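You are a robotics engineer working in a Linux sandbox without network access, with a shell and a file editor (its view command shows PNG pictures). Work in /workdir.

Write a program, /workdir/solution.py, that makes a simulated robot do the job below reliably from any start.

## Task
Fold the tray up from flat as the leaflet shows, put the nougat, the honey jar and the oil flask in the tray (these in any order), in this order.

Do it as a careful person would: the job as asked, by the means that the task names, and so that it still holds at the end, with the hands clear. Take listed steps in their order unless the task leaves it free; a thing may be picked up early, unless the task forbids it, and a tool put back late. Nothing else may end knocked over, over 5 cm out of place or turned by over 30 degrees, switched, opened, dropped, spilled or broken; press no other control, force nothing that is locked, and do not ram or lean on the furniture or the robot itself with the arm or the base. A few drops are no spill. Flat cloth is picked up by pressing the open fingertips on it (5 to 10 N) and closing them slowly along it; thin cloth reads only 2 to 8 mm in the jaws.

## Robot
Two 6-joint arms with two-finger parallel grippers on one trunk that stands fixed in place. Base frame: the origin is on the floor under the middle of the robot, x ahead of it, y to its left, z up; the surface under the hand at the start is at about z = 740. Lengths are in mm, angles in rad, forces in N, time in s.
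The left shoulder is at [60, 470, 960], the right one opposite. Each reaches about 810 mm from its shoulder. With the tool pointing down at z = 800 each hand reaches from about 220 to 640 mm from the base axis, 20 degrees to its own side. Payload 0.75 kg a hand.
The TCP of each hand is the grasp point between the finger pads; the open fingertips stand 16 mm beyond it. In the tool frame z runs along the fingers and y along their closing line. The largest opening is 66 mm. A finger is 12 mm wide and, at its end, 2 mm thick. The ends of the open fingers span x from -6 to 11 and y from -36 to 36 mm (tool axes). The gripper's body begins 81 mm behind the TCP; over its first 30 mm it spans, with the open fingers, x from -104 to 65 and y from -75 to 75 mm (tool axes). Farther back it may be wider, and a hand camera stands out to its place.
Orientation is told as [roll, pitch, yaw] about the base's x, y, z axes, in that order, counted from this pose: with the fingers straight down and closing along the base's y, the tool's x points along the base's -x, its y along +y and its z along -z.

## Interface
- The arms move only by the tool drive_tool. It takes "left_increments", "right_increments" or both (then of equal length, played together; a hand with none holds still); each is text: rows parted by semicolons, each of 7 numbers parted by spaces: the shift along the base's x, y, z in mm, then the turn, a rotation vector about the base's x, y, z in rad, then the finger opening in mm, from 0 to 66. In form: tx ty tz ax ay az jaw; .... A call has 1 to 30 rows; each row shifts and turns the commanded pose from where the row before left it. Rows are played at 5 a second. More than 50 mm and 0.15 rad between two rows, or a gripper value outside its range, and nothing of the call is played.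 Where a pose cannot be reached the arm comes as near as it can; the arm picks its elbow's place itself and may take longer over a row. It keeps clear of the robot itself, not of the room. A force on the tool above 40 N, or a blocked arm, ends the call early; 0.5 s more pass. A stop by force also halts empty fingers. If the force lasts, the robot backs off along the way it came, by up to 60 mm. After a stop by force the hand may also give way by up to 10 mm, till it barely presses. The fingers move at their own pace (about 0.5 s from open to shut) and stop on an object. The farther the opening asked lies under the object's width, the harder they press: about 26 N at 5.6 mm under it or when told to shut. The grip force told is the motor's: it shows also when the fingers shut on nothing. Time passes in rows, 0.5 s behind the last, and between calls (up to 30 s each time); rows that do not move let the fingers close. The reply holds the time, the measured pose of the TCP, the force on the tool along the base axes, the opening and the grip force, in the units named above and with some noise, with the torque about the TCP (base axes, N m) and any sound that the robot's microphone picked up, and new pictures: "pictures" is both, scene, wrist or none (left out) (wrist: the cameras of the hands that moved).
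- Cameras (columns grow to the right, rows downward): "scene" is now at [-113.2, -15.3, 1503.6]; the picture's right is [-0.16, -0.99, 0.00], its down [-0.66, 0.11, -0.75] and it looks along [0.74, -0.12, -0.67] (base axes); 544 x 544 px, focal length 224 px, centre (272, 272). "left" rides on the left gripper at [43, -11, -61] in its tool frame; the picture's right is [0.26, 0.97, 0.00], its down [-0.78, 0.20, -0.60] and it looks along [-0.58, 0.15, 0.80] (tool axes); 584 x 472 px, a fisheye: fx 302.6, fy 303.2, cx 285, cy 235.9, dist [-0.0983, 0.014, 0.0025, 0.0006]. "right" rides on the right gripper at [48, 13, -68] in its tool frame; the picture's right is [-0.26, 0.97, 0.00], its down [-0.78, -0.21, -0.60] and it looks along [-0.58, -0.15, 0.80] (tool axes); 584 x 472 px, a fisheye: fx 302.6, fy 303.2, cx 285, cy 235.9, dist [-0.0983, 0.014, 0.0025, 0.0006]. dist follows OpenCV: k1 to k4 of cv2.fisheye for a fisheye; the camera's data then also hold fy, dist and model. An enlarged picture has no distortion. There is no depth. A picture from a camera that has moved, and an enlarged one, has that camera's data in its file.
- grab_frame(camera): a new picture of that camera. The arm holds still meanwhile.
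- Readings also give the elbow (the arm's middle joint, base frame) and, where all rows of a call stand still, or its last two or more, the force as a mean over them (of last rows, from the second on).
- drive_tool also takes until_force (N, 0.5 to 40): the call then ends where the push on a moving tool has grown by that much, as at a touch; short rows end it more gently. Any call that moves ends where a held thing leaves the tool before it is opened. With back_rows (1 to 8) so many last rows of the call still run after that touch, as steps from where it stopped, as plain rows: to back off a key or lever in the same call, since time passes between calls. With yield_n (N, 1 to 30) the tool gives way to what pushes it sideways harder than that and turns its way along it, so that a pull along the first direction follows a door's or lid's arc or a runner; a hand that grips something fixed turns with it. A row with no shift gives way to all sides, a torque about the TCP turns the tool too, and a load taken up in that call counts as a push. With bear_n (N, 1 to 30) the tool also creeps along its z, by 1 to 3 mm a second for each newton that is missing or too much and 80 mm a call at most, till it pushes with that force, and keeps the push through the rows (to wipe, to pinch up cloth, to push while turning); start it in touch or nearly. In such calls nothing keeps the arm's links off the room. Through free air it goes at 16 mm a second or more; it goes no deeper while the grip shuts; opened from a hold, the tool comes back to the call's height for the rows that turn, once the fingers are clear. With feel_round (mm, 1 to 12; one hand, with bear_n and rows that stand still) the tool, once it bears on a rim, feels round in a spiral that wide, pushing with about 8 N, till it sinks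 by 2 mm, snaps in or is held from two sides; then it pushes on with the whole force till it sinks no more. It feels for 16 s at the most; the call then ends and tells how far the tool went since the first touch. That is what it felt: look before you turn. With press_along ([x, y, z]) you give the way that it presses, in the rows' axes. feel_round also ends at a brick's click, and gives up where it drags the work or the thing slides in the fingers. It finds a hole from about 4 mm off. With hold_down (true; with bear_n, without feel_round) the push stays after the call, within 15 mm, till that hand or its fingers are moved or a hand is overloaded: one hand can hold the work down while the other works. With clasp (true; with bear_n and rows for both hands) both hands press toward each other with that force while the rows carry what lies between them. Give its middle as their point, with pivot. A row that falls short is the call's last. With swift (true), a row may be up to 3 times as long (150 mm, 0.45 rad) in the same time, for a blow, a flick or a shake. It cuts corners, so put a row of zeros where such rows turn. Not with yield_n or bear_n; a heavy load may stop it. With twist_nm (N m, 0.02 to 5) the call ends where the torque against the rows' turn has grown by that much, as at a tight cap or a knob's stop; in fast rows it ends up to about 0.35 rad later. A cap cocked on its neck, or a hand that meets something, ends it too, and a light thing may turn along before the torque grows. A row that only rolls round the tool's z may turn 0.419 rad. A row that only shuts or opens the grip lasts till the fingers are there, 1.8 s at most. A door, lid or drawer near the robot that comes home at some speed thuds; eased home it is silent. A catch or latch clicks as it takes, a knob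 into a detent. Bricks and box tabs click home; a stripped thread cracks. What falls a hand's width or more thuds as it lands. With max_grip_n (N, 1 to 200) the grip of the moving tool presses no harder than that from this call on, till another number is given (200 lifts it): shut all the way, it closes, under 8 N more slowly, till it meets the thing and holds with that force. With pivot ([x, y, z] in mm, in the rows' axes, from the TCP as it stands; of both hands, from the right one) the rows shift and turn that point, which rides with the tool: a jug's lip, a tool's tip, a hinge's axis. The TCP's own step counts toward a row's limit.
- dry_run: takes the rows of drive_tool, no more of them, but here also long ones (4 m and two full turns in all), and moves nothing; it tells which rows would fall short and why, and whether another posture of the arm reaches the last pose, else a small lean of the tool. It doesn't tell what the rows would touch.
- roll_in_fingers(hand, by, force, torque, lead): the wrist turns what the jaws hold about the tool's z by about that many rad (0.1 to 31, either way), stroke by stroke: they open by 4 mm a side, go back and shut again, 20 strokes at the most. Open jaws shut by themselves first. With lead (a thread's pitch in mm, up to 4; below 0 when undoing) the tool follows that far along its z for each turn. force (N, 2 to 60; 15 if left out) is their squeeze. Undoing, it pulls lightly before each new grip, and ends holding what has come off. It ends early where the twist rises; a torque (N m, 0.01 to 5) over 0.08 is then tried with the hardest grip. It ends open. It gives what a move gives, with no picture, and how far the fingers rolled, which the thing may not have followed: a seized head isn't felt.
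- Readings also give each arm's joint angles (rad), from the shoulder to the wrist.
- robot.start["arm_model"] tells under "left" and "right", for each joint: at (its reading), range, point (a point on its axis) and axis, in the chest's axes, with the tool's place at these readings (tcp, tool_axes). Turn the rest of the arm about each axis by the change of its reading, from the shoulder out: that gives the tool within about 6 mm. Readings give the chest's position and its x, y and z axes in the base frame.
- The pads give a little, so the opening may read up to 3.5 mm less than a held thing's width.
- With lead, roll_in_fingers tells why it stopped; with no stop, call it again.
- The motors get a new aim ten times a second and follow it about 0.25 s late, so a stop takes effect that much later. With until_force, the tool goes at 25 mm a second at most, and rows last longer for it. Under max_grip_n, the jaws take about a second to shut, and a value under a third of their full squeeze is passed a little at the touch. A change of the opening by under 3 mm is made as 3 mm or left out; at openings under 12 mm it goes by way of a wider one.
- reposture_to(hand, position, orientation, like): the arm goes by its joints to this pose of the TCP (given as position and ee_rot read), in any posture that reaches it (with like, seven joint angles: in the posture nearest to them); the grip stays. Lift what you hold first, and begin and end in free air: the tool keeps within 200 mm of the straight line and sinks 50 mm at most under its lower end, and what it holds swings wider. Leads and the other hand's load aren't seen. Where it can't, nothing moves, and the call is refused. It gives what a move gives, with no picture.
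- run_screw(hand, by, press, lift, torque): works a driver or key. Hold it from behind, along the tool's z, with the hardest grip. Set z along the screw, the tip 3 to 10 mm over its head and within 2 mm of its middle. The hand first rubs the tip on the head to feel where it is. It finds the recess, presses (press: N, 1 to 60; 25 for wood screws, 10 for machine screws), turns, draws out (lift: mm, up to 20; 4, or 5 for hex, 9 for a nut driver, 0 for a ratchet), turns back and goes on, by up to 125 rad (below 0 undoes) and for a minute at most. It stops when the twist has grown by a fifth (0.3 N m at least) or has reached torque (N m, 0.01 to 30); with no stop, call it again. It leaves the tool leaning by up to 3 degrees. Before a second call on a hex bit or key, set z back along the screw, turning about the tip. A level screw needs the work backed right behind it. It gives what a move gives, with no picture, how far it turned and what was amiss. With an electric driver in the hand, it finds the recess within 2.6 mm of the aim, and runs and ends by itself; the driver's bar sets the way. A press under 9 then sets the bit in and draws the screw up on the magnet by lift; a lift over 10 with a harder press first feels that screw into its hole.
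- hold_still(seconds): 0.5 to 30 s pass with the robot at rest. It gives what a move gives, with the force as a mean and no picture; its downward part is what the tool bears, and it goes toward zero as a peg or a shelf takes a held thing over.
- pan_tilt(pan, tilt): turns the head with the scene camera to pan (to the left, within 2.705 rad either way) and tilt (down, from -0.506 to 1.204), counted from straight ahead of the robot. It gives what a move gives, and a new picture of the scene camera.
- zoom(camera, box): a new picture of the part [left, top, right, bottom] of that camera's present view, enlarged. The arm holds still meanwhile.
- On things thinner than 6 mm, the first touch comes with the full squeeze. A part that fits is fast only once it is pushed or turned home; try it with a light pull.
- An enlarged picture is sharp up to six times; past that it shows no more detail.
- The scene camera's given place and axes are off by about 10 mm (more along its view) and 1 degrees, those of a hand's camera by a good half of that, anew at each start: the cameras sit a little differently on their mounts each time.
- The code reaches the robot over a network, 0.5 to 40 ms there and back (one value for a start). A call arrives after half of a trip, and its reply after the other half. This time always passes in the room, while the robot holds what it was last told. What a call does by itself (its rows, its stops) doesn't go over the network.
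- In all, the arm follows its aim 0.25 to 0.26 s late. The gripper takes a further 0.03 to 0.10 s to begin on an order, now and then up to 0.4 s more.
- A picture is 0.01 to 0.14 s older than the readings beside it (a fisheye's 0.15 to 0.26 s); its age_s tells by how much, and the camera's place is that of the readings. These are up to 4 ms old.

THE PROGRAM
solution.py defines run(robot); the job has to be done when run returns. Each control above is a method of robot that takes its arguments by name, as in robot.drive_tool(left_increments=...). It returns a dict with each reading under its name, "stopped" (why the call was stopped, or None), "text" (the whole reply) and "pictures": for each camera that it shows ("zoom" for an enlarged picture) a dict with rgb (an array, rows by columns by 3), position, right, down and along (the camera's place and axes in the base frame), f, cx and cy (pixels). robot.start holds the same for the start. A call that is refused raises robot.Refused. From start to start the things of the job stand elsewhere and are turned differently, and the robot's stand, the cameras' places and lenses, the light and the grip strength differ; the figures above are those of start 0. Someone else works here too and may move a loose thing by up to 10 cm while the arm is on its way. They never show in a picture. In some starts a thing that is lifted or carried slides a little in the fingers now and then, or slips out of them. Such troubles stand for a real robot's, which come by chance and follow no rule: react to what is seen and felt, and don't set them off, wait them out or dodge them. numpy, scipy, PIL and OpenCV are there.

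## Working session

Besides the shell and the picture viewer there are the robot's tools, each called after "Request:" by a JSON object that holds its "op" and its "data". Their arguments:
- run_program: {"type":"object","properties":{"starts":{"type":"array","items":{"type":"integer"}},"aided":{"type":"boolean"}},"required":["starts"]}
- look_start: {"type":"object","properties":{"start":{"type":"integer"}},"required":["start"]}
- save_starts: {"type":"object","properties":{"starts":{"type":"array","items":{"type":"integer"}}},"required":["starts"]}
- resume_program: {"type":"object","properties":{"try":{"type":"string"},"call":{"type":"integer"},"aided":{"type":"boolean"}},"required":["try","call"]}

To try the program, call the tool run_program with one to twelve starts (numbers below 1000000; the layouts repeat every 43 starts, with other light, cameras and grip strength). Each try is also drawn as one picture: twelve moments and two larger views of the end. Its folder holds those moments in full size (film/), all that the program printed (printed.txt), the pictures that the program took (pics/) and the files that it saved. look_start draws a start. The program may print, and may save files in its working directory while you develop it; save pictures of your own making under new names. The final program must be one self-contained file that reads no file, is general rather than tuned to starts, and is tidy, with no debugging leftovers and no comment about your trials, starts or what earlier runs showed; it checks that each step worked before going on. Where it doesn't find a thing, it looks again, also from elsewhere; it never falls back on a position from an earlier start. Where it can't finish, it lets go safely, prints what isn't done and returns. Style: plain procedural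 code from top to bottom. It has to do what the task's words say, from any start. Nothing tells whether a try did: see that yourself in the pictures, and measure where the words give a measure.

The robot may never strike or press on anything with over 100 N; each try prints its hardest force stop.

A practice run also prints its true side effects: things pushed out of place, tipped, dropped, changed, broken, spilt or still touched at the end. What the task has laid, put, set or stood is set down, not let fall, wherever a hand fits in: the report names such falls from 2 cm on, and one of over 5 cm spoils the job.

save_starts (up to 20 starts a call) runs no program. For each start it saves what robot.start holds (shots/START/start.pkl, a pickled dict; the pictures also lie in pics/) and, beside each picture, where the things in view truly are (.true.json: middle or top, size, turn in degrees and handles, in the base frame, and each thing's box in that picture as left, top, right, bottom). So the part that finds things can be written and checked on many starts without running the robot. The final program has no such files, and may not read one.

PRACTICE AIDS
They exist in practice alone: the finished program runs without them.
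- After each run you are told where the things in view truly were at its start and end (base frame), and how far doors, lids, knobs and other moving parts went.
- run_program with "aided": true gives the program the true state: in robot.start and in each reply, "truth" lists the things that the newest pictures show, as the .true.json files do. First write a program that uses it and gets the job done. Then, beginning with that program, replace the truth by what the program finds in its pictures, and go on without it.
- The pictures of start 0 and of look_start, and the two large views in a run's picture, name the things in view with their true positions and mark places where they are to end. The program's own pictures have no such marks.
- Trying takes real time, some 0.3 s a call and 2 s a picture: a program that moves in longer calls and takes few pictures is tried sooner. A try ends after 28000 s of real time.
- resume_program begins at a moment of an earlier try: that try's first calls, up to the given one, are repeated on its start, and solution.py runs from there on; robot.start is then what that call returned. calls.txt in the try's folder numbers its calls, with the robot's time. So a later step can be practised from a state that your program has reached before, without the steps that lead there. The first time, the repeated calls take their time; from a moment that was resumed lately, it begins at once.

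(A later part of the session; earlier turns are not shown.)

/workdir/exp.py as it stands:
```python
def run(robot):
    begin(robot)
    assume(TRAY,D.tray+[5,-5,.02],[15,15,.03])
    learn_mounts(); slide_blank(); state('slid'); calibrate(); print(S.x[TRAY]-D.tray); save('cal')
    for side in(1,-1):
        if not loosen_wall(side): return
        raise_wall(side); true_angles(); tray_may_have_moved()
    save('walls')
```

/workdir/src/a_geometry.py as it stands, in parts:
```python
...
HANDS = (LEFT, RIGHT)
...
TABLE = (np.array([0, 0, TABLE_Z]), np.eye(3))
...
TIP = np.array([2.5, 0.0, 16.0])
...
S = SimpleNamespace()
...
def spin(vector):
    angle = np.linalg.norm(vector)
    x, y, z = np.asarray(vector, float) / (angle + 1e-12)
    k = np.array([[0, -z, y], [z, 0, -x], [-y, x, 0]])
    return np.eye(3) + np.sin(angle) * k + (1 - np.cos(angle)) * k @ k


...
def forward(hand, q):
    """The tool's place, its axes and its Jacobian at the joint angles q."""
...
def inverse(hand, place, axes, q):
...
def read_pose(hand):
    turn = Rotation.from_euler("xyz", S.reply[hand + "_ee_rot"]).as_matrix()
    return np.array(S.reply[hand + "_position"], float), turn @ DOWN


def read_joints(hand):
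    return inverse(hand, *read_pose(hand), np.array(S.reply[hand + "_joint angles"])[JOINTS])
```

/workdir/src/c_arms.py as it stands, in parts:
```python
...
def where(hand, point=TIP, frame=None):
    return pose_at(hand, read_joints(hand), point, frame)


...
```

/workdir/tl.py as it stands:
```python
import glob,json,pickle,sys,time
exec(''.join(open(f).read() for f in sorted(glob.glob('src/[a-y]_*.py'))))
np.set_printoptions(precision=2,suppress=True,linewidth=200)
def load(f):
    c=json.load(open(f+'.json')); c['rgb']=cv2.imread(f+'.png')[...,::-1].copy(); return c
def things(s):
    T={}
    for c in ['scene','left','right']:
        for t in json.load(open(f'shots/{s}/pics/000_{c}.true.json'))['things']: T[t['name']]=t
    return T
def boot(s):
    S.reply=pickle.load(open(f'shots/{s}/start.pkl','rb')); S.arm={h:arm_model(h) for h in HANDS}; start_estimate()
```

```bash
cd /workdir; cat > t3.py <<'EOF'
exec(open('tl.py').read())
def calls(f):
    F=open(f,'rb'); out=[]
    while True:
        try: out.append(pickle.load(F))
        except EOFError: return out
ALL={}
for s in(6,28):
    boot(s); C=calls(f'runs/040_start{s}/calls.pkl')
    cmd={h:list(read_pose(h)) for h in HANDS}; rec={h:[] for h in HANDS}; qp={h:read_joints(h) for h in HANDS}
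    for n,k,a,out in C:
        if k!='drive_tool' and k!='hold_still': continue
        S.reply=out
        for h in HANDS:
            if h+'_increments' not in a: continue
            for row in a[h+'_increments'].split(';'):
                r=np.array(row.split(),float); cmd[h][0]=cmd[h][0]+r[:3]; cmd[h][1]=spin(r[3:6])@cmd[h][1]
            q=read_joints(h); qc=inverse(h,*cmd[h],q); J=forward(h,q)[2]
            tau=-J.T@np.r_[out[h+'_wrist_force'],np.array(out[h+'_ft_torque'])*1000]/1000
            rec[h].append(np.r_[n,qc-q,tau,q-qp[h],q,where(h,TIP,TABLE)[0][2]]); qp[h]=q
    for h in HANDS:
        R=np.array(rec[h]); ALL[s,h]=R
        print(s,h)
        for j in range(6):
            A=np.c_[R[:,1+j],np.ones(len(R))]; c,*_=np.linalg.lstsq(A,R[:,7+j],rcond=None)
            free=(R[:,-1]>15)&(abs(R[:,13+j])>.03)
            fr=R[free,7+j]*np.sign(R[free,13+j]); 
            print('  j',j,'K %.0f off %.2f res %.2f'%(c[0],c[1],np.std(A@c-R[:,7+j])),'| friction up %.2f±%.2f down %.2f±%.2f'%(R[free&(R[:,13+j]>0),7+j].mean(),R[free&(R[:,13+j]>0),7+j].std(),R[free&(R[:,13+j]<0),7+j].mean(),R[free&(R[:,13+j]<0),7+j].std()))
pickle.dump(ALL,open('tmp/all.pkl','wb'))
EOF
python3 t3.py
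```

```text
6 left
  j 0 K 78 off -0.73 res 0.42 | friction up 0.10±0.48 down -0.26±0.31
  j 1 K 203 off 2.37 res 2.64 | friction up 0.46±0.85 down -0.73±1.14
  j 2 K 163 off 1.19 res 2.28 | friction up 1.08±1.39 down -1.01±1.37
  j 3 K 27 off 0.28 res 0.44 | friction up -0.08±0.11 down 0.02±0.15
  j 4 K 12 off 0.47 res 0.90 | friction up -0.47±0.62 down -0.17±0.71
  j 5 K 4 off -0.06 res 0.06 | friction up 0.01±0.04 down -0.01±0.02
6 right
  j 0 K 66 off -0.70 res 0.31 | friction up 0.11±0.39 down -0.40±0.75
  j 1 K 166 off 0.46 res 2.06 | friction up 0.35±0.91 down -0.78±0.84
  j 2 K 136 off 1.52 res 1.41 | friction up 1.24±0.37 down -1.46±1.33
  j 3 K 2 off -0.11 res 0.33 | friction up -0.06±0.07 down 0.01±0.12
  j 4 K 4 off -0.36 res 1.06 | friction up -0.49±0.77 down 0.51±0.34
  j 5 K 2 off -0.05 res 0.07 | friction up 0.00±0.04 down -0.02±0.04
28 left
  j 0 K 61 off -0.44 res 0.30 | friction up 0.07±0.46 down -0.09±0.40
  j 1 K 221 off 2.06 res 2.41 | friction up 0.34±0.76 down -0.93±1.23
  j 2 K 207 off 1.23 res 1.51 | friction up 0.88±0.54 down -1.17±1.11
  j 3 K 14 off -0.05 res 0.43 | friction up -0.06±0.06 down 0.06±0.09
  j 4 K 0 off 0.19 res 0.87 | friction up -0.23±0.52 down -0.06±0.16
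  j 5 K 3 off -0.07 res 0.08 | friction up -0.01±0.03 down 0.01±0.03
28 right
  j 0 K 79 off -0.65 res 0.42 | friction up 0.19±0.34 down -0.60±0.96
  j 1 K 153 off 1.40 res 2.34 | friction up 0.18±0.65 down -0.22±2.53
  j 2 K 169 off 1.10 res 1.71 | friction up 2.08±1.43 down -1.70±1.02
  j 3 K 4 off -0.07 res 0.40 | friction up -0.01±0.13 down 0.03±0.12
  j 4 K 18 off 0.66 res 1.17 | friction up -0.66±0.72 down 0.79±0.69
  j 5 K 0 off -0.02 res 0.09 | friction up -0.01±0.06 down 0.02±0.04
```

```bash
cd /workdir; python3 - <<'EOF'
import pickle,numpy as np
np.set_printoptions(precision=1,suppress=True,linewidth=200)
A=pickle.load(open('tmp/all.pkl','rb')); R=A[6,'left']
for r in R[[*range(0,3),*range(12,60)]] if len(R)>=60 else R[[0,1,2,*range(10,len(R))]]: print(int(r[0]),'e',' '.join('%4.0f'%x for x in r[1:7]*1000),'| tau',' '.join('%5.1f'%x for x in r[7:13]),'| dq',' '.join('%4.0f'%x for x in r[13:19]*1000),'z %.0f'%r[-1])
EOF
```

```text
1 e    8    4   -5  -16  -24   14 | tau  -0.3  -0.2  -1.8   0.1  -1.4   0.0 | dq -111  309   63  196 -428 -1597 z 128
7 e    8    6    1  -28  -15   35 | tau  -0.4   1.0   1.3  -0.2   0.4   0.1 | dq  -59   -0  246   92 -365  338 z 68
8 e    8   13    0  -19  -20   17 | tau   0.5   1.3   1.2   0.0   0.4   0.0 | dq    4  114   21   35 -131  -44 z 12
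34 e    8   -6    6  -22  -26   12 | tau  -0.1  -0.1  -2.0  -0.0  -1.3   0.0 | dq -139   40 -310 -252  467 -727 z 119
39 e   16  -24   20  -25  -17   27 | tau  -0.2   0.1   2.5  -0.1   1.9  -0.0 | dq  114 -151  129  -39   21  644 z 152
44 e    1   20   -9   -8   -9   10 | tau   0.2   1.2   1.2  -0.2   0.1   0.0 | dq -227   51  390  782 -494  230 z 63
49 e    3   22  -31   -9    8    6 | tau  -0.2  -0.2  -1.7   0.1  -0.9  -0.0 | dq  222   39 -248 -256   73  482 z 96
54 e   14  -23   12  -27  -33   23 | tau   0.9  -0.2   2.2  -0.1   1.4  -0.0 | dq  140  -75   61  -71   -3 -1397 z 108
59 e   10   -5   10  -19  -39   10 | tau  -0.8   0.0  -1.7  -0.1  -1.3  -0.0 | dq -158  246 -439  -56  209  -53 z 110
65 e   11   15    8  -24  -42   31 | tau  -0.1   1.1   1.1  -0.0   0.2   0.1 | dq  290 -151  572   83 -527   66 z 40
70 e   11   15   -9  -14  -37   30 | tau  -0.1   0.4  -0.8   0.1  -0.5   0.1 | dq   -5   81    2   93  -69 -101 z 8
71 e   11    8  -10  -27  -34   40 | tau  -0.5  -0.4  -1.5   0.1  -0.6   0.0 | dq    0   -0   -5   16    4   -5 z 9
73 e   13   29   -0  -28  -43   45 | tau   0.0   7.1   0.5  -0.0  -1.4   0.1 | dq   -2   17   -3   33   -9  -36 z 3
74 e   15   46   15  -40  -30   52 | tau   0.5  12.5   6.0  -0.6   0.1   0.0 | dq   -2   -0    3   15   -3   -8 z 3
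75 e    5   49    5  -16  -26   22 | tau  -0.2   9.4   1.5  -0.1  -0.3  -0.0 | dq   -1    1   -5  -12    5   13 z 3
76 e    6   46    4  -19  -26   21 | tau  -0.8  10.2   2.3  -0.5  -0.8  -0.1 | dq  -44   24  -72   18  160   -2 z 6
83 e    7   15    2  -15  -34   25 | tau  -0.2   3.7   0.9  -0.1  -0.4   0.0 | dq    2   -1    1    0    2   -2 z 7
85 e   20  -18   10  -36  -42   52 | tau   0.1  -0.7   1.4  -0.1   0.7   0.0 | dq   31  -24   55  -37 -119   16 z 6
86 e   16   19    7  -34  -27   52 | tau   0.7   4.9   2.4   0.0   0.6   0.1 | dq    4    3    6   12  -18  -12 z 4
87 e   12   35   23  -21  -19   51 | tau   0.4   9.2   6.9  -0.3   2.0   0.3 | dq    4   -1    3  -15   -9    5 z 3
88 e   10   37   10  -24  -21   37 | tau  -0.2   8.7   4.4  -0.4   0.5   0.1 | dq    1    1   -1  -15   -2   12 z 3
89 e   13   36   10  -26  -23   60 | tau  -0.0   9.8   3.7   0.0   0.6   0.3 | dq  -11    4  -11   20   28  -24 z 4
91 e    1   33    8  -17  -23   46 | tau  -0.4   7.8   2.6  -0.3  -0.4   0.2 | dq  -50   29  -78   41  175  -16 z 8
93 e   -1   31    5  -24  -33   31 | tau  -1.0   9.3   2.8  -1.0  -1.6   0.1 | dq  -47   45  -87   36  184   12 z 11
95 e    0   29    6  -24  -27   24 | tau  -0.9   7.7   3.2  -1.0  -0.6   0.2 | dq  -40   54  -87   27  156   17 z 14
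98 e    4   11   20  -25  -29   38 | tau  -0.4   4.8   5.5  -0.7   1.7   0.1 | dq  101 -111  199  -61 -369  -21 z 7
99 e   12    2   10  -10  -32   23 | tau   0.0   1.3   1.5  -0.2   0.5   0.0 | dq    3   -2    2  -11   -3   15 z 7
100 e   14  -19   -1  -17  -34   20 | tau   0.0  -1.9  -1.3   0.2  -0.0  -0.0 | dq    2 -104   -8  -98   90  127 z 51
104 e   12   -2    0   -3  -40   11 | tau  -0.6   0.1  -1.7   0.2  -1.2   0.0 | dq -109  325 -422  137   -3 -231 z 12
105 e   13   19    5  -31  -26   29 | tau   0.3   6.9   3.9  -0.7   0.3  -0.0 | dq   -1   15    4   40  -30  -39 z 6
106 e   15   42   23  -39  -31   34 | tau   0.4  14.2   8.1  -1.4   0.8   0.1 | dq   -3    0    6   22   -6  -26 z 5
112 e   22   45   22  -27  -28   19 | tau   1.4  13.3   6.3  -1.0   0.4   0.0 | dq   -1   -1    4   12   -5  -11 z 5
113 e   22   45   21  -30  -27   20 | tau   1.1  13.9   7.0  -1.1   0.5   0.1 | dq   -0   -0    1    2   -1   -1 z 5
114 e   22   45   21  -30  -27   20 | tau   0.7  14.5   7.2  -1.2   0.3   0.1 | dq   -0    0   -0    0    0   -0 z 5
115 e   22   45   20  -30  -26   20 | tau   0.9  14.5   7.5  -1.3   0.5   0.0 | dq    0   -0    0    0   -1    1 z 5
117 e   22   45   21  -29  -27   19 | tau   0.9  14.2   7.3  -1.2   0.5   0.0 | dq   -0    0   -0   -0    0    0 z 5
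118 e   22   45   21  -29  -27   19 | tau   0.7  14.1   7.2  -1.2   0.4   0.1 | dq    0    0    0    0    0    0 z 5
119 e   22   45   21  -29  -27   19 | tau   0.6  14.2   7.2  -1.2   0.4   0.1 | dq    0    0    0    0    0    0 z 5
121 e   22   45   21  -29  -27   19 | tau   1.2  14.0   6.8  -1.1   0.3   0.0 | dq    0    0    0    0    0    0 z 5
124 e   12   44   19  -34  -30   21 | tau   1.3  15.1   8.2  -1.3   0.7   0.1 | dq   -1    0   -0    4    1   -2 z 5
126 e    8  -37    8   -9  -29    9 | tau   0.0  -2.0  -1.2   0.2  -0.0  -0.0 | dq    4 -149  -22 -145  129  191 z 84
128 e    9   -3   21   -9  -39    8 | tau  -0.1   2.0   1.4  -0.2   0.2  -0.0 | dq -139  197 -293 -174  257   36 z 45
133 e   12   -3    5  -14  -38   11 | tau  -0.3  -0.3  -1.3   0.0  -1.0  -0.0 | dq    0   67    4   13  -47  -22 z 7
134 e    9   -8    8  -14  -35   14 | tau  -0.2  -0.2  -2.2   0.2  -1.6  -0.0 | dq    5    6  -13  -11    4    5 z 7
135 e    5  -29   22  -12  -43   16 | tau  -0.6  -0.1  -0.1  -0.1  -0.0   0.0 | dq    0   -0   -1   -0    1    3 z 7
136 e    2  -35   25   -8  -42    7 | tau   0.4   0.2   2.0  -0.2   1.5  -0.0 | dq   -1    1    1   -1   -4    9 z 7
138 e    5    6   17  -20  -33   17 | tau  -0.4   4.9   1.5  -0.4  -0.6   0.1 | dq   -3    3    6    8  -19  -17 z 4
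139 e    5   21   34  -31  -34   17 | tau   0.2  10.9   5.8  -0.9   0.7   0.0 | dq    0   -1    4   -1   -5  -12 z 3
140 e    9    2   42  -24  -38    1 | tau   0.1   7.7   6.5  -1.2   2.0  -0.0 | dq    1  -13   25    1  -18   -4 z 3
141 e   14    9   28  -39  -35    6 | tau   0.3   6.9   5.6  -1.0   1.6  -0.2 | dq   21  -69  133  -25 -155   -3 z 6
```

```bash
cd /workdir; ls; wc -l src/*.py dev.py exp.py; cat mk.sh; cat src/a_geometry.py
```

```text
__pycache__
dev.py
exp.py
lg.sh
mk.sh
mont.py
old
pics
runs
shots
solution.py
src
start0
summ.py
t1.py
t2.py
t3.py
tl.py
tmp
  126 src/a_geometry.py
  259 src/b_estimate.py
  173 src/c_arms.py
  187 src/f_walls.py
   60 dev.py
    8 exp.py
  813 total
cat src/[a-y]_*.py dev.py exp.py > solution.py
if [ -n "$1" ]; then echo "SAVED='$(base64 -w0 $(find runs/$1* -name $2.pkl | head -1))'" >> solution.py; fi
python3 -m py_compile solution.py
"""Fold a roll-end card tray from its flat blank and stand the nougat, the honey jar and the oil flask in it.

Lengths are in mm. The tray's frame has u along its length (to the robot's left), v across it (toward the robot)
and z up from the table. One running estimate holds the arms' joint offsets, the cameras' mounts, the tray's place
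and the angles of its twelve creases; every look at the tray's outline refines it.
"""
from types import SimpleNamespace

import cv2
import numpy as np
from scipy.spatial.transform import Rotation

LEFT, RIGHT = "left", "right"
HANDS = (LEFT, RIGHT)
SIDE = {LEFT: 1, RIGHT: -1}
OTHER = {LEFT: RIGHT, RIGHT: LEFT}
TABLE_Z = 740.0
TABLE = (np.array([0, 0, TABLE_Z]), np.eye(3))
DOWN = np.diag([-1.0, 1.0, -1.0])
OPEN = 66.0
TIP = np.array([2.5, 0.0, 16.0])
CORNER = np.array([7.65, 0.0, 16.0])

S = SimpleNamespace()


class Trouble(Exception):
    """A step did not work and could not be put right."""


# ---------------------------------------------------------------- geometry

def spin(vector):
    angle = np.linalg.norm(vector)
    x, y, z = np.asarray(vector, float) / (angle + 1e-12)
    k = np.array([[0, -z, y], [z, 0, -x], [-y, x, 0]])
    return np.eye(3) + np.sin(angle) * k + (1 - np.cos(angle)) * k @ k


def spin_of(matrix):
    return Rotation.from_matrix(matrix).as_rotvec()


def about(axis, degrees):
    return spin(np.eye(3)[axis] * np.radians(degrees))


def orthonormal(matrix):
    u, _, v = np.linalg.svd(matrix)
    return u @ v


def unit(vector):
    vector = np.asarray(vector, float)
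    return vector / (np.linalg.norm(vector, axis=-1, keepdims=True) + 1e-9)


def project(picture, points, place, axes):
    q = (np.asarray(points, float) - place) @ axes
    if picture.get("model") == "fisheye":
        r = np.hypot(q[..., 0], q[..., 1]) + 1e-9
        angle = np.minimum(np.arctan2(r, q[..., 2]), 2.0)
        scale = angle * np.polyval([*picture["dist"][::-1], 1], angle ** 2) / r
    else:
        scale = 1 / np.maximum(q[..., 2], 1e-3)
    return np.stack([picture["cx"] + picture["f"] * scale * q[..., 0],
                     picture["cy"] + picture.get("fy", picture["f"]) * scale * q[..., 1]], -1)


def sample(image, pixels):
    pixels = np.asarray(pixels, np.float32)
    return cv2.remap(image, pixels[..., 0], pixels[..., 1], cv2.INTER_LINEAR, borderMode=cv2.BORDER_CONSTANT)


def stated_camera(picture):
    axes = np.array([picture["right"], picture["down"], picture["along"]], float).T
    return np.array(picture["position"], float), orthonormal(axes)


# ---------------------------------------------------------------- the arms' kinematics

JOINTS = [0, 1, 3, 4, 5, 6]


def arm_model(hand):
    told, chest = S.reply["arm_model"][hand], np.array([0, 0, 960.0])
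    return SimpleNamespace(at=np.array(told["at"])[JOINTS], points=np.array(told["point"])[JOINTS] + chest,
                           axes=unit(np.array(told["axis"])[JOINTS]), limits=np.array(told["range"])[JOINTS],
                           tcp=np.array(told["tcp"]) + chest, tool=orthonormal(np.array(told["tool_axes"]).T))


def forward(hand, q):
    """The tool's place, its axes and its Jacobian at the joint angles q."""
    arm = S.arm[hand]
    turn, shift, points, axes = np.eye(3), np.zeros(3), [], []
    for point, axis, angle in zip(arm.points, arm.axes, q - arm.at):
        points.append(turn @ point + shift)
        axes.append(turn @ axis)
        step = spin(axis * angle)
        shift, turn = shift + turn @ (point - step @ point), turn @ step
    place = turn @ arm.tcp + shift
    return place, turn @ arm.tool, np.vstack([np.cross(axes, place - np.array(points)).T, np.transpose(axes)])


def inverse(hand, place, axes, q):
    weight = np.array([1, 1, 1, 200, 200, 200.0])
    for _ in range(30):
        p, r, jacobian = forward(hand, q)
        error = np.r_[place - p, spin_of(axes @ r.T)] * weight
        if np.linalg.norm(error) < 0.01:
            break
        jacobian = jacobian * weight[:, None]
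        step = np.linalg.solve(jacobian.T @ jacobian + np.eye(6), jacobian.T @ error)
        q = q + step * min(1, 0.4 / (abs(step).max() + 1e-12))
    return q


def read_pose(hand):
    turn = Rotation.from_euler("xyz", S.reply[hand + "_ee_rot"]).as_matrix()
    return np.array(S.reply[hand + "_position"], float), turn @ DOWN


def read_joints(hand):
    return inverse(hand, *read_pose(hand), np.array(S.reply[hand + "_joint angles"])[JOINTS])
```

```bash
cd /workdir; cat src/c_arms.py
```

```text
# ---------------------------------------------------------------- moving the arms

DEADBAND = np.array([2.2, 11.0, 6.8, 2.7, 3.2, 2.5]) / 1000
STIFFNESS = np.array([78, 275, 255, 65, 160, 40.0]) * 1000
NO_FORCE = np.zeros(3)


def start_arms():
    """An arm's order is the joint angles it is to reach, plus what it takes to beat friction and to press."""
    S.arm = {hand: arm_model(hand) for hand in HANDS}
    S.order = {hand: SimpleNamespace(q=read_joints(hand), slack=np.zeros(6), load=np.zeros(6), extra=np.zeros(6),
                                     force=NO_FORCE, jaw=OPEN) for hand in HANDS}


def settle(hand, free=False):
    """Take the place where the arm has come to rest for its aim."""
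    order, q = S.order[hand], read_joints(hand)
    beyond = order.q + order.slack + order.load + order.extra - q
    order.q, order.slack, order.extra = q, np.clip(beyond, -DEADBAND, DEADBAND), np.zeros(6)
    order.load, order.force = (np.zeros(6), NO_FORCE) if free else (beyond - order.slack, order.force)


def insist(hand):
    """Keep up the push with which the arm has come to rest, so that its next move makes good what it fell short."""
    order, q = S.order[hand], read_joints(hand)
    order.q, order.extra = q, order.extra + order.q - q


def pose_at(hand, q, point=TIP, frame=None):
    origin, turn = frame or tray_frame()
    place, axes, _ = forward(hand, q + S.x[OFFSETS[hand]])
    return turn.T @ (place + axes @ point - origin), turn.T @ axes


def where(hand, point=TIP, frame=None):
    return pose_at(hand, read_joints(hand), point, frame)


def aimed(hand, point=TIP, frame=None):
    return pose_at(hand, S.order[hand].q, point, frame)


def goal(at=None, axes=None, jaw=None, force=None, rows=1):
    return SimpleNamespace(at=at, axes=axes, jaw=jaw, force=force, rows=rows)


def joint_path(hand, goals, point, step, frame):
    """For each row on the way through these goals: the joint angles, the opening and the force to press with."""
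    origin, turn = frame or tray_frame()
    order, offsets, path = S.order[hand], S.x[OFFSETS[hand]], []
    (at, axes), jaw, force, q = aimed(hand, point, frame), order.jaw, turn.T @ order.force, order.q
    for target in goals:
        shift = np.zeros(3) if target.at is None else target.at - at
        twist = np.zeros(3) if target.axes is None else spin_of(target.axes @ axes.T)
        gain = np.zeros(3) if target.force is None else target.force - force
        jaw = jaw if target.jaw is None else float(np.clip(target.jaw, 0, OPEN))
        count = int(max(target.rows, np.ceil(np.linalg.norm(shift) / step), np.ceil(np.linalg.norm(twist) / 0.09)))
        for _ in range(count):
            at, axes, force = at + shift / count, spin(twist / count) @ axes, force + gain / count
            q = inverse(hand, origin + turn @ (at - axes @ point), turn @ axes, q + offsets) - offsets
            path.append((q, jaw, turn @ force))
    return path


def increments(hand, path, point):
    order, rows = S.order[hand], []
    place, axes, _ = forward(hand, order.q + order.slack + order.load + order.extra)
    for q, jaw, force in path:
        _, tool, jacobian = forward(hand, q)
        order.slack = np.clip(order.slack + 12 * (q - order.q), -DEADBAND, DEADBAND)
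        order.load = jacobian.T @ np.r_[force, np.cross(tool @ point, force)] / STIFFNESS
        order.q, order.jaw, order.force = q, jaw, force
        order.extra = order.extra * (1 if np.linalg.norm(force) > 0.01 else 0.5)
        p, r, _ = forward(hand, q + order.slack + order.load + order.extra)
        rows.append("%.3f %.3f %.3f %.5f %.5f %.5f %.2f" % (*(p - place), *spin_of(r @ axes.T), jaw))
        place, axes = p, r
    return "; ".join(rows)


def drive(ways, points, step, frame=None, **options):
    """Play the hands' goals together; tells whether they were played to the end."""
    paths = {hand: joint_path(hand, goals, points[hand], step, frame) for hand, goals in ways.items()}
    count = max(len(path) for path in paths.values())
    for first in range(0, count, 30):
        rows = {hand + "_increments": increments(hand, (path + path[-1:] * count)[first:min(first + 30, count)],
                                                 points[hand]) for hand, path in paths.items()}
        listen(S.robot.drive_tool(**rows, **options))
        if S.reply["stopped"]:
            for hand in ways:
                settle(hand, free=True)
                S.order[hand].slack = np.zeros(6)
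            return False
    return True


def listen(reply):
    S.reply = reply
    S.clicks += reply["text"].lower().count("click")


def wait(seconds=0.5):
    listen(S.robot.hold_still(seconds=seconds))


def work(hand, goals, point=TIP, step=6, frame=None, **options):
    """Move one hand that may be touching something."""
    return drive({hand: goals}, {hand: point}, step, frame, **options)


def travel(hand, goals, point=TIP, step=25, frame=None, **options):
    """Move one hand that ends in free air."""
    done = work(hand, goals, point, step, frame, **options)
    settle(hand, free=True)
    return done


def travel_both(ways, points, step=25, frame=None):
    done = drive(ways, points, step, frame)
    for hand in ways:
        settle(hand, free=True)
    return done


def arrive(hand, at, axes, point=TIP, within=1.5, frame=None):
    """Bring a free hand to a pose in as many corrections as it takes."""
    for _ in range(4):
        travel(hand, [goal(at, axes)], point, 12, frame)
        if np.linalg.norm(where(hand, point, frame)[0] - at) < within:
            break


def press(points, newtons, height=CARD):
    """Set the fingertips, which hover just above the card, down on it and bear on it."""
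    drive({hand: [goal(np.r_[aimed(hand, point)[0][:2], height - 1], rows=2), goal(force=[0, 0, -0.4 * newtons])]
           for hand, point in points.items()}, points, 4)
    for hand in points:
        settle(hand)
    drive({hand: [goal(force=[0, 0, -newtons], rows=2)] for hand in points}, points, 4)


def rise(hand, height, jaw=None, frame=None):
    settle(hand)
    at = aimed(hand, frame=frame)[0]
    travel(hand, [goal(force=NO_FORCE), goal(at + [0, 0, 6], rows=2),
                  goal(np.r_[at[:2], max(height, at[2] + 6)], jaw=jaw)], frame=frame)


def leaning(toward, degrees, yaw=0):
    """Tool axes in the tray's frame: closing along u, turned by yaw, its top leaning toward a direction."""
    return spin(np.cross([0, 0, 1], unit([*toward, 0])) * np.radians(degrees)) @ about(2, yaw - 90) @ DOWN


def fingertip(axes, toward, gap=OPEN):
    """The low corner of that fingertip which lies farther along a direction."""
    return CORNER + [0, np.sign(axes[:, 1] @ toward) * (gap / 2 + 0.5), 0]


def width(hand):
    return S.reply[hand + "_width"]


def photograph(camera):
    wait()
    picture = dict(S.robot.grab_frame(camera=camera)["pictures"][camera], camera=camera)
    if camera in HANDS:
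        picture["joints"] = read_joints(camera)
    return picture


def look(camera):
    return learn_from(photograph(camera))
```

```bash
cd /workdir; cat src/f_walls.py; cat exp.py; cat dev.py
```

```text
# ---------------------------------------------------------------- the blank and its long walls

BENCH = np.array([388.0, 0.0, np.pi / 2])
CORNERS = {LEFT: CORNER, RIGHT: CORNER}
TIPS = {LEFT: TIP, RIGHT: TIP}


def stand_back(*hands):
    travel_both({hand: [goal([200 * SIDE[hand], 0, 200], leaning([SIDE[hand], 0], 15, -40 * SIDE[hand]))]
                 for hand in hands}, TIPS)


def learn_mounts():
    for hand in HANDS:
        side = SIDE[hand]
        for along in (120, 90, 60):
            travel(hand, [goal([along * side, 0, 130], leaning([side, 0], 10, -60 * side), OPEN)])
            picture = photograph(hand)
            if learn_mount(picture):
                learn_from(picture)
                break


def calibrate():
    """Look at the flat blank from several postures, which shows each arm's joint offsets."""
    for u, v, z, lean, yaw in ((220, -60, 120, 0, 90), (200, 0, 150, 0, 60), (200, 0, 60, 30, 0),
                               (110, 0, 100, 25, 0), (90, 60, 110, 22, 90), (90, -60, 110, 22, 90)):
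        travel_both({hand: [goal([u * side, v, z], leaning([side, 0], lean, -yaw * side), OPEN)]
                     for hand, side in SIDE.items()}, TIPS)
        for hand in HANDS:
            look(hand)


def slide_blank():
    """Draw the flat blank under two fingertips to where both arms reach all its sides."""
    across = 0 if abs(S.x[TRAY][0] - BENCH[0]) < 65 else 93 * np.sign(S.x[TRAY][0] - BENCH[0])
    square = spin([0, 0, BENCH[2] - S.x[TRAY][2]])
    for height in (70, 12):
        travel_both({hand: [goal([145 * side, across, height], square @ leaning([side, 0], 15, -50 * side), 0)]
                     for hand, side in SIDE.items()}, CORNERS)
    press(CORNERS, 9)
    for _ in range(4):
        start = S.x[TRAY].copy()
        shift, turn = np.r_[(BENCH - start)[:2], 0], BENCH[2] - start[2]
        if np.linalg.norm(shift) < 8 and abs(turn) < 0.035:
            break
        shares, ways = np.linspace(0, 1, int(max(np.linalg.norm(shift), abs(turn) * 170) / 8) + 3), {}
        for hand in HANDS:
            settle(hand)
            arm = aimed(hand, CORNER, TABLE)[0] - [*start[:2], 0]
            track = [[*start[:2], 0] + shift * share + spin([0, 0, turn * share]) @ arm for share in shares]
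            ways[hand] = [goal(b, force=4.5 * unit(b - a) + [0, 0, -9]) for a, b in zip(track, track[1:])]
            ways[hand].append(goal(force=[0, 0, -9]))
        before = [where(hand, CORNER, TABLE)[0][:2] for hand in HANDS]
        drive(ways, CORNERS, 20, TABLE)
        after = [where(hand, CORNER, TABLE)[0][:2] for hand in HANDS]
        turn = np.arctan2(*(after[0] - after[1])[::-1]) - np.arctan2(*(before[0] - before[1])[::-1])
        middle = np.mean(after, 0) + spin([0, 0, turn])[:2, :2] @ (start[:2] - np.mean(before, 0))
        assume(TRAY, [*middle, start[2] + turn], [6, 6, 0.04])
        for hand in HANDS:
            look(hand)
    for hand in HANDS:
        rise(hand, 70)
    tray_may_have_moved()


def astride(hand, side=1, tilt=0, lean=22):
    """Tool axes that close across the tray, leaning to the hand's own end and by tilt toward a side."""
    return about(0, -side * tilt) @ leaning([SIDE[hand], 0], lean, -90 * SIDE[hand])


def hold_down(hand, u, v, axes, newtons=20):
    travel(hand, [goal([u, v, max(40, aimed(hand)[0][2])], axes, 0), goal([u, v, 12])], CORNER)
    press({hand: CORNER}, newtons)
    settle(hand)
    return aimed(hand, CORNER)[0]


def grip_force(hand):
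    return S.reply[hand + "_gripper_force"]


def inner_tip(hand, side):
    return fingertip(astride(hand), [0, -side, 0], width(hand))


def nip(hand, side, tilt):
    """Bear on the base with the inner fingertip and, with that one at rest, close the outer one on the wall's edge."""
    inner = inner_tip(hand, side)
    press({hand: inner}, 18)
    settle(hand)
    at = aimed(hand, inner)[0]
    gap = HALF_WIDTH + WALL_HEIGHT - side * at[1] - 1
    work(hand, [goal(at - [0, side * (width(hand) - gap + 2) / 2, 0], jaw=gap - 3.5, rows=3), goal(rows=3)], inner,
         max_grip_n=13)
    work(hand, [goal(axes=astride(hand, side, 1), rows=2), goal(jaw=gap - 8, rows=4),
                goal(axes=astride(hand, side, tilt), rows=3)], inner_tip(hand, side))
    state(f'nip {hand} g{grip_force(hand):.0f} gap{gap:.1f}',hand,inner_tip(hand, side))
    return grip_force(hand) > 3


def ease_off(*hands):
    """Stop pressing before the jaws open, or they would drag the card along."""
    for hand in hands:
        settle(hand)
    drive({hand: [goal(force=[0, 0, -2], rows=2), goal(jaw=width(hand) + 4, force=NO_FORCE, rows=2)] for hand in hands},
          TIPS, 6)


def loosen_wall(side):
    """Bend a long wall up from flat, far enough for it to stay clear of the table.

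    Each hand stands astride the wall, nips it between its edge and the base, and rocks it up. A nip on the flat edge
    lasts for a few degrees only, so the hands take turns until both have a finger well below the edge.
    """
    axes = {LEFT: astride(LEFT, side, 3), RIGHT: astride(RIGHT, side, 2)}
    inner = {hand: fingertip(axes[hand], [0, -side, 0]) for hand in HANDS}
    at = {hand: np.array([75 * SIDE[hand], 57 * side, 0]) for hand in HANDS}
    travel_both({hand: [goal(at[hand] + [0, 0, 90], axes[hand], OPEN), goal(at[hand] + [0, 0, 35])]
                 for hand in HANDS}, inner)
    for hand in HANDS:
        look(hand)
    for hand in HANDS:
        arrive(hand, at[hand] + [0, 0, 9], axes[hand], inner[hand], 2)
    if not (nip(LEFT, side, -4) and nip(RIGHT, side, 1)):
        return False
    ease_off(LEFT)
    work(RIGHT, [goal(axes=astride(RIGHT, side, -3), rows=2)], inner_tip(RIGHT, side))
    travel(LEFT, [goal(at[LEFT] + [0, 0, 8], jaw=OPEN, rows=2), goal(axes=astride(LEFT, side, 1.5))], inner[LEFT])
    if not nip(LEFT, side, 1):
        return False
    for tilt in (8, 16, 24):
        for hand in HANDS:
            settle(hand)
        drive({hand: [goal(axes=astride(hand, side, 1 - tilt - 4 * (hand == RIGHT)), jaw=46, force=[0, -2 * side, -18], rows=3)]
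               for hand in HANDS}, {hand: inner_tip(hand, side) for hand in HANDS}, 6)
        state(f'rock {tilt} g{grip_force(L):.0f} {grip_force(R):.0f} w{width(L)}',R,inner_tip(R, side))
    wait(3)
    held = min(grip_force(hand) for hand in HANDS) > 3
    drive({hand: [goal(axes=astride(hand, side, -6), rows=4)] for hand in HANDS},
          {hand: inner_tip(hand, side) for hand in HANDS}, 6)
    ease_off(*HANDS)
    for hand in HANDS:
        rise(hand, 50, OPEN)
    tray_may_have_moved()
    assume([crease(WALL[side])], 18, 5)
    state('loose')
    return held


def behind_edge(angle, radius, depth=10):
    """Where a fingertip holds a flap at this angle, with depth of it below the edge: outward and up from the crease."""
    turn, slope = np.radians(angle), np.radians(max(angle, 85))
    edge = radius * np.array([np.cos(turn), np.sin(turn)]) + 1.5 * np.array([np.sin(turn), 1 - np.cos(turn)])
    return edge - depth * np.array([np.cos(slope), np.sin(slope)])


def raise_wall(side, top=128):
    """Hook a loosened long wall with the right hand's outer finger and bend it well past upright, so that it stays."""
    axes = astride(RIGHT, lean=28)
    outer = fingertip(axes, [0, side, 0], 52)
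    travel(RIGHT, [goal([-75, 126 * side, 50], axes, 52)], outer)
    spot = hold_down(LEFT, 20, -20 * side, astride(LEFT, lean=30))
    look(RIGHT)
    print('est',angles(S.x[ANGLES]))
    travel(RIGHT, [goal([-30, 126 * side, 40]), goal([-30, 126 * side, 12])], outer)
    arrive(RIGHT, [-30, 124 * side, 7], axes, outer, 2)

    def on_arc(angle, newtons):
        reach, up = behind_edge(angle, WALL_HEIGHT)
        slope = np.radians(max(angle, 70))
        return goal([-30, side * (HALF_WIDTH + reach), up],
                    force=newtons * np.array([0, -side * np.sin(slope), np.cos(slope)]))

    work(RIGHT, [on_arc(17, 3), on_arc(20, 5)], outer)
    for angle in (35, 50, 70, 90, 110, top - 6, top, top):
        drive({RIGHT: [on_arc(angle, 6)], LEFT: [goal(spot, force=[0, 2 * side, -20])]}, {RIGHT: outer, LEFT: CORNER}, 6)
        if angle in(90,top): state(f'{angle} {where(L,CORNER)[0]-spot} {where(R,outer)[0]-on_arc(angle,0).at}',RIGHT,outer)
        insist(RIGHT)
    wait(6)
    drive({RIGHT: [on_arc(angle, 0) for angle in np.linspace(top, 60, 8)], LEFT: [goal(force=[0, 0, -20])]},
          {RIGHT: outer, LEFT: CORNER}, 12)
    rise(RIGHT, 90)
    rise(LEFT, 90)
    state('back',RIGHT,outer)
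def run(robot):
    begin(robot)
    assume(TRAY,D.tray+[5,-5,.02],[15,15,.03])
    learn_mounts(); slide_blank(); state('slid'); calibrate(); print(S.x[TRAY]-D.tray); save('cal')
    for side in(1,-1):
        if not loosen_wall(side): return
        raise_wall(side); true_angles(); tray_may_have_moved()
    save('walls')


import pickle,base64,inspect
np.set_printoptions(precision=1,suppress=True,linewidth=200)
AN=['N','F','LN','LF','RN','RF','Lo','Lt','Li','Ro','Rt','Ri']
L,R=LEFT,RIGHT
class Counter:
    def __init__(s,r): s._r=r; s.n=0; s.start=r.start; s.Refused=r.Refused
    def __getattr__(s,k):
        f=getattr(s._r,k)
        def g(**a):
            out=f(**a); s.n+=1
            pickle.dump((s.n,k,a,{x:y for x,y in out.items() if x not in('pictures','truth')}),open('calls.pkl','ab'))
            if out.get('truth'): note(out['truth'])
            for line in out['text'].split('\n'):
                if any(w in line.lower() for w in('click','sound','thud','crack','short','heard')): print('  #',s.n,line[:150])
            if out.get('stopped'): print('  #',s.n,'stopped',out['stopped'][:90])
            return out
        return g
D=SimpleNamespace(ang=np.zeros(12),tray=None,things={})
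def note(truth):
    T={t['name']:t for t in truth}; D.things.update(T)
    if 'tray' in T:
        t=T['tray']; yaw=np.radians(t['yaw']); yaw+=np.pi*(np.sin(yaw)<0); D.tray=np.array([*t['centre'][:2],yaw]); D.tilt=(t['tilt'],t['centre'][2])
    if D.tray is None: return
    for n,t in T.items():
        if 'now' not in t or not n.startswith('tray'): continue
        p=spin([0,0,D.tray[2]]).T@(np.array(t['pivot'])-[*D.tray[:2],740]); e=1 if p[0]>0 else -1; s=1 if p[1]>0 else -1
        D.ang[EAR[e,s] if 'ear' in n else END[e] if 'outer' in n else END[e]+1 if 'top' in n else END[e]+2 if 'inner' in n else WALL[s]]=t['now']
def begin(robot):
    S.robot=Counter(robot); S.reply=robot.start
    if 'SAVED' in globals():
        d=pickle.loads(base64.b64decode(SAVED)); S.robot.n=d.pop('n'); vars(D).update(d.pop('D')); vars(S).update(d); [vars(o).setdefault('extra',np.zeros(6)) for o in S.order.values()]; return
    S.clicks=0; start_arms(); start_estimate(); D.scene={k:v for k,v in robot.start['pictures']['scene'].items() if k!='rgb'}
    if robot.start.get('truth'): note(robot.start['truth'])
def save(name):
    wait(); d={k:v for k,v in vars(S).items() if k not in('robot','reply')}; d['n']=S.robot.n; d['D']=vars(D)
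    pickle.dump(d,open(name+'.pkl','wb')); print('CHECKPOINT',name,S.robot.n)
def close(P=(0,0,30),s=75):
    o,T=tray_frame(); u,v=project(D.scene,o+T@np.array(P,float),*stated_camera(D.scene)); S.robot.zoom(camera='scene',box=[int(u-s),int(v-s),int(u+s),int(v+s)])
def angles(a): return ' '.join(f"{n}={x:.0f}" for n,x in zip(AN,a) if abs(x)>1.5)
def state(tag,h=None,pt=TIP,P=(0,0,30),s=75):
    close(P,s); o,T=tray_frame()
    x='' if h is None else f"tip {np.round(where(h,pt)[0]).astype(int)} F {np.round(T.T@S.reply[h+'_wrist_force']).astype(int)} w {width(h)}"
    print(tag,f"#{S.robot.n} t{S.reply['t']:.0f}",x,angles(D.ang),D.tray is not None and f"| tray {D.tray[0]:.0f} {D.tray[1]:.0f} {np.degrees(D.tray[2]):.0f} {D.tilt if D.tilt[0] else ''}")
def true_angles(doubt=1): assume(ANGLES,D.ang,doubt)
_drive=drive
def drive(ways,points,step,frame=None,**options):
    want={h:joint_path(h,g,points[h],step,frame) for h,g in ways.items()}
    ok=_drive(ways,points,step,frame,**options); f=lambda a,d=1:' '.join(f'{x:.{d}f}' for x in a); T=(frame or tray_frame())[1]
    fr=[x for x in inspect.stack() if x.function not in('drive','work','travel','travel_both','arrive','press')][0]
    for h,path in want.items():
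        q,jaw,F=path[-1]; P,A=pose_at(h,q,points[h],frame); p,a=where(h,points[h],frame); lim=S.arm[h].limits
        bad=[k for k in range(6) if any(x[0][k]<lim[k,0] or x[0][k]>lim[k,1] for x in path)]
        if bad: print('  LIMIT',S.robot.n,fr.function,h,bad)
        open('log.txt','a').write(f"{S.robot.n} {fr.function} {h[0]} n{len(path)} aim {f(P,0)} err {f(p-P)} rot {f(np.degrees(spin_of(a@A.T)))} F {f(T.T@F,0)} | {f(T.T@S.reply[h+'_wrist_force'],0)} jaw {jaw:.0f} {width(h)} {S.reply[h+'_gripper_force']:.0f} {'' if ok else 'STOP'}\n")
    return ok
def handzoom(h,pt,s=50):
    m=S.mount[h]; c=dict(f=302.6,fy=303.2,cx=285,cy=235.9,model='fisheye',dist=[-0.0983,0.014,0.0025,0.0006])
    u,v=project(c,pt,m[0]+S.x[MOUNT[h]][:3],m[1]); S.robot.zoom(camera=h,box=[int(u-s),int(v-s),int(u+s),int(v+s)])
```

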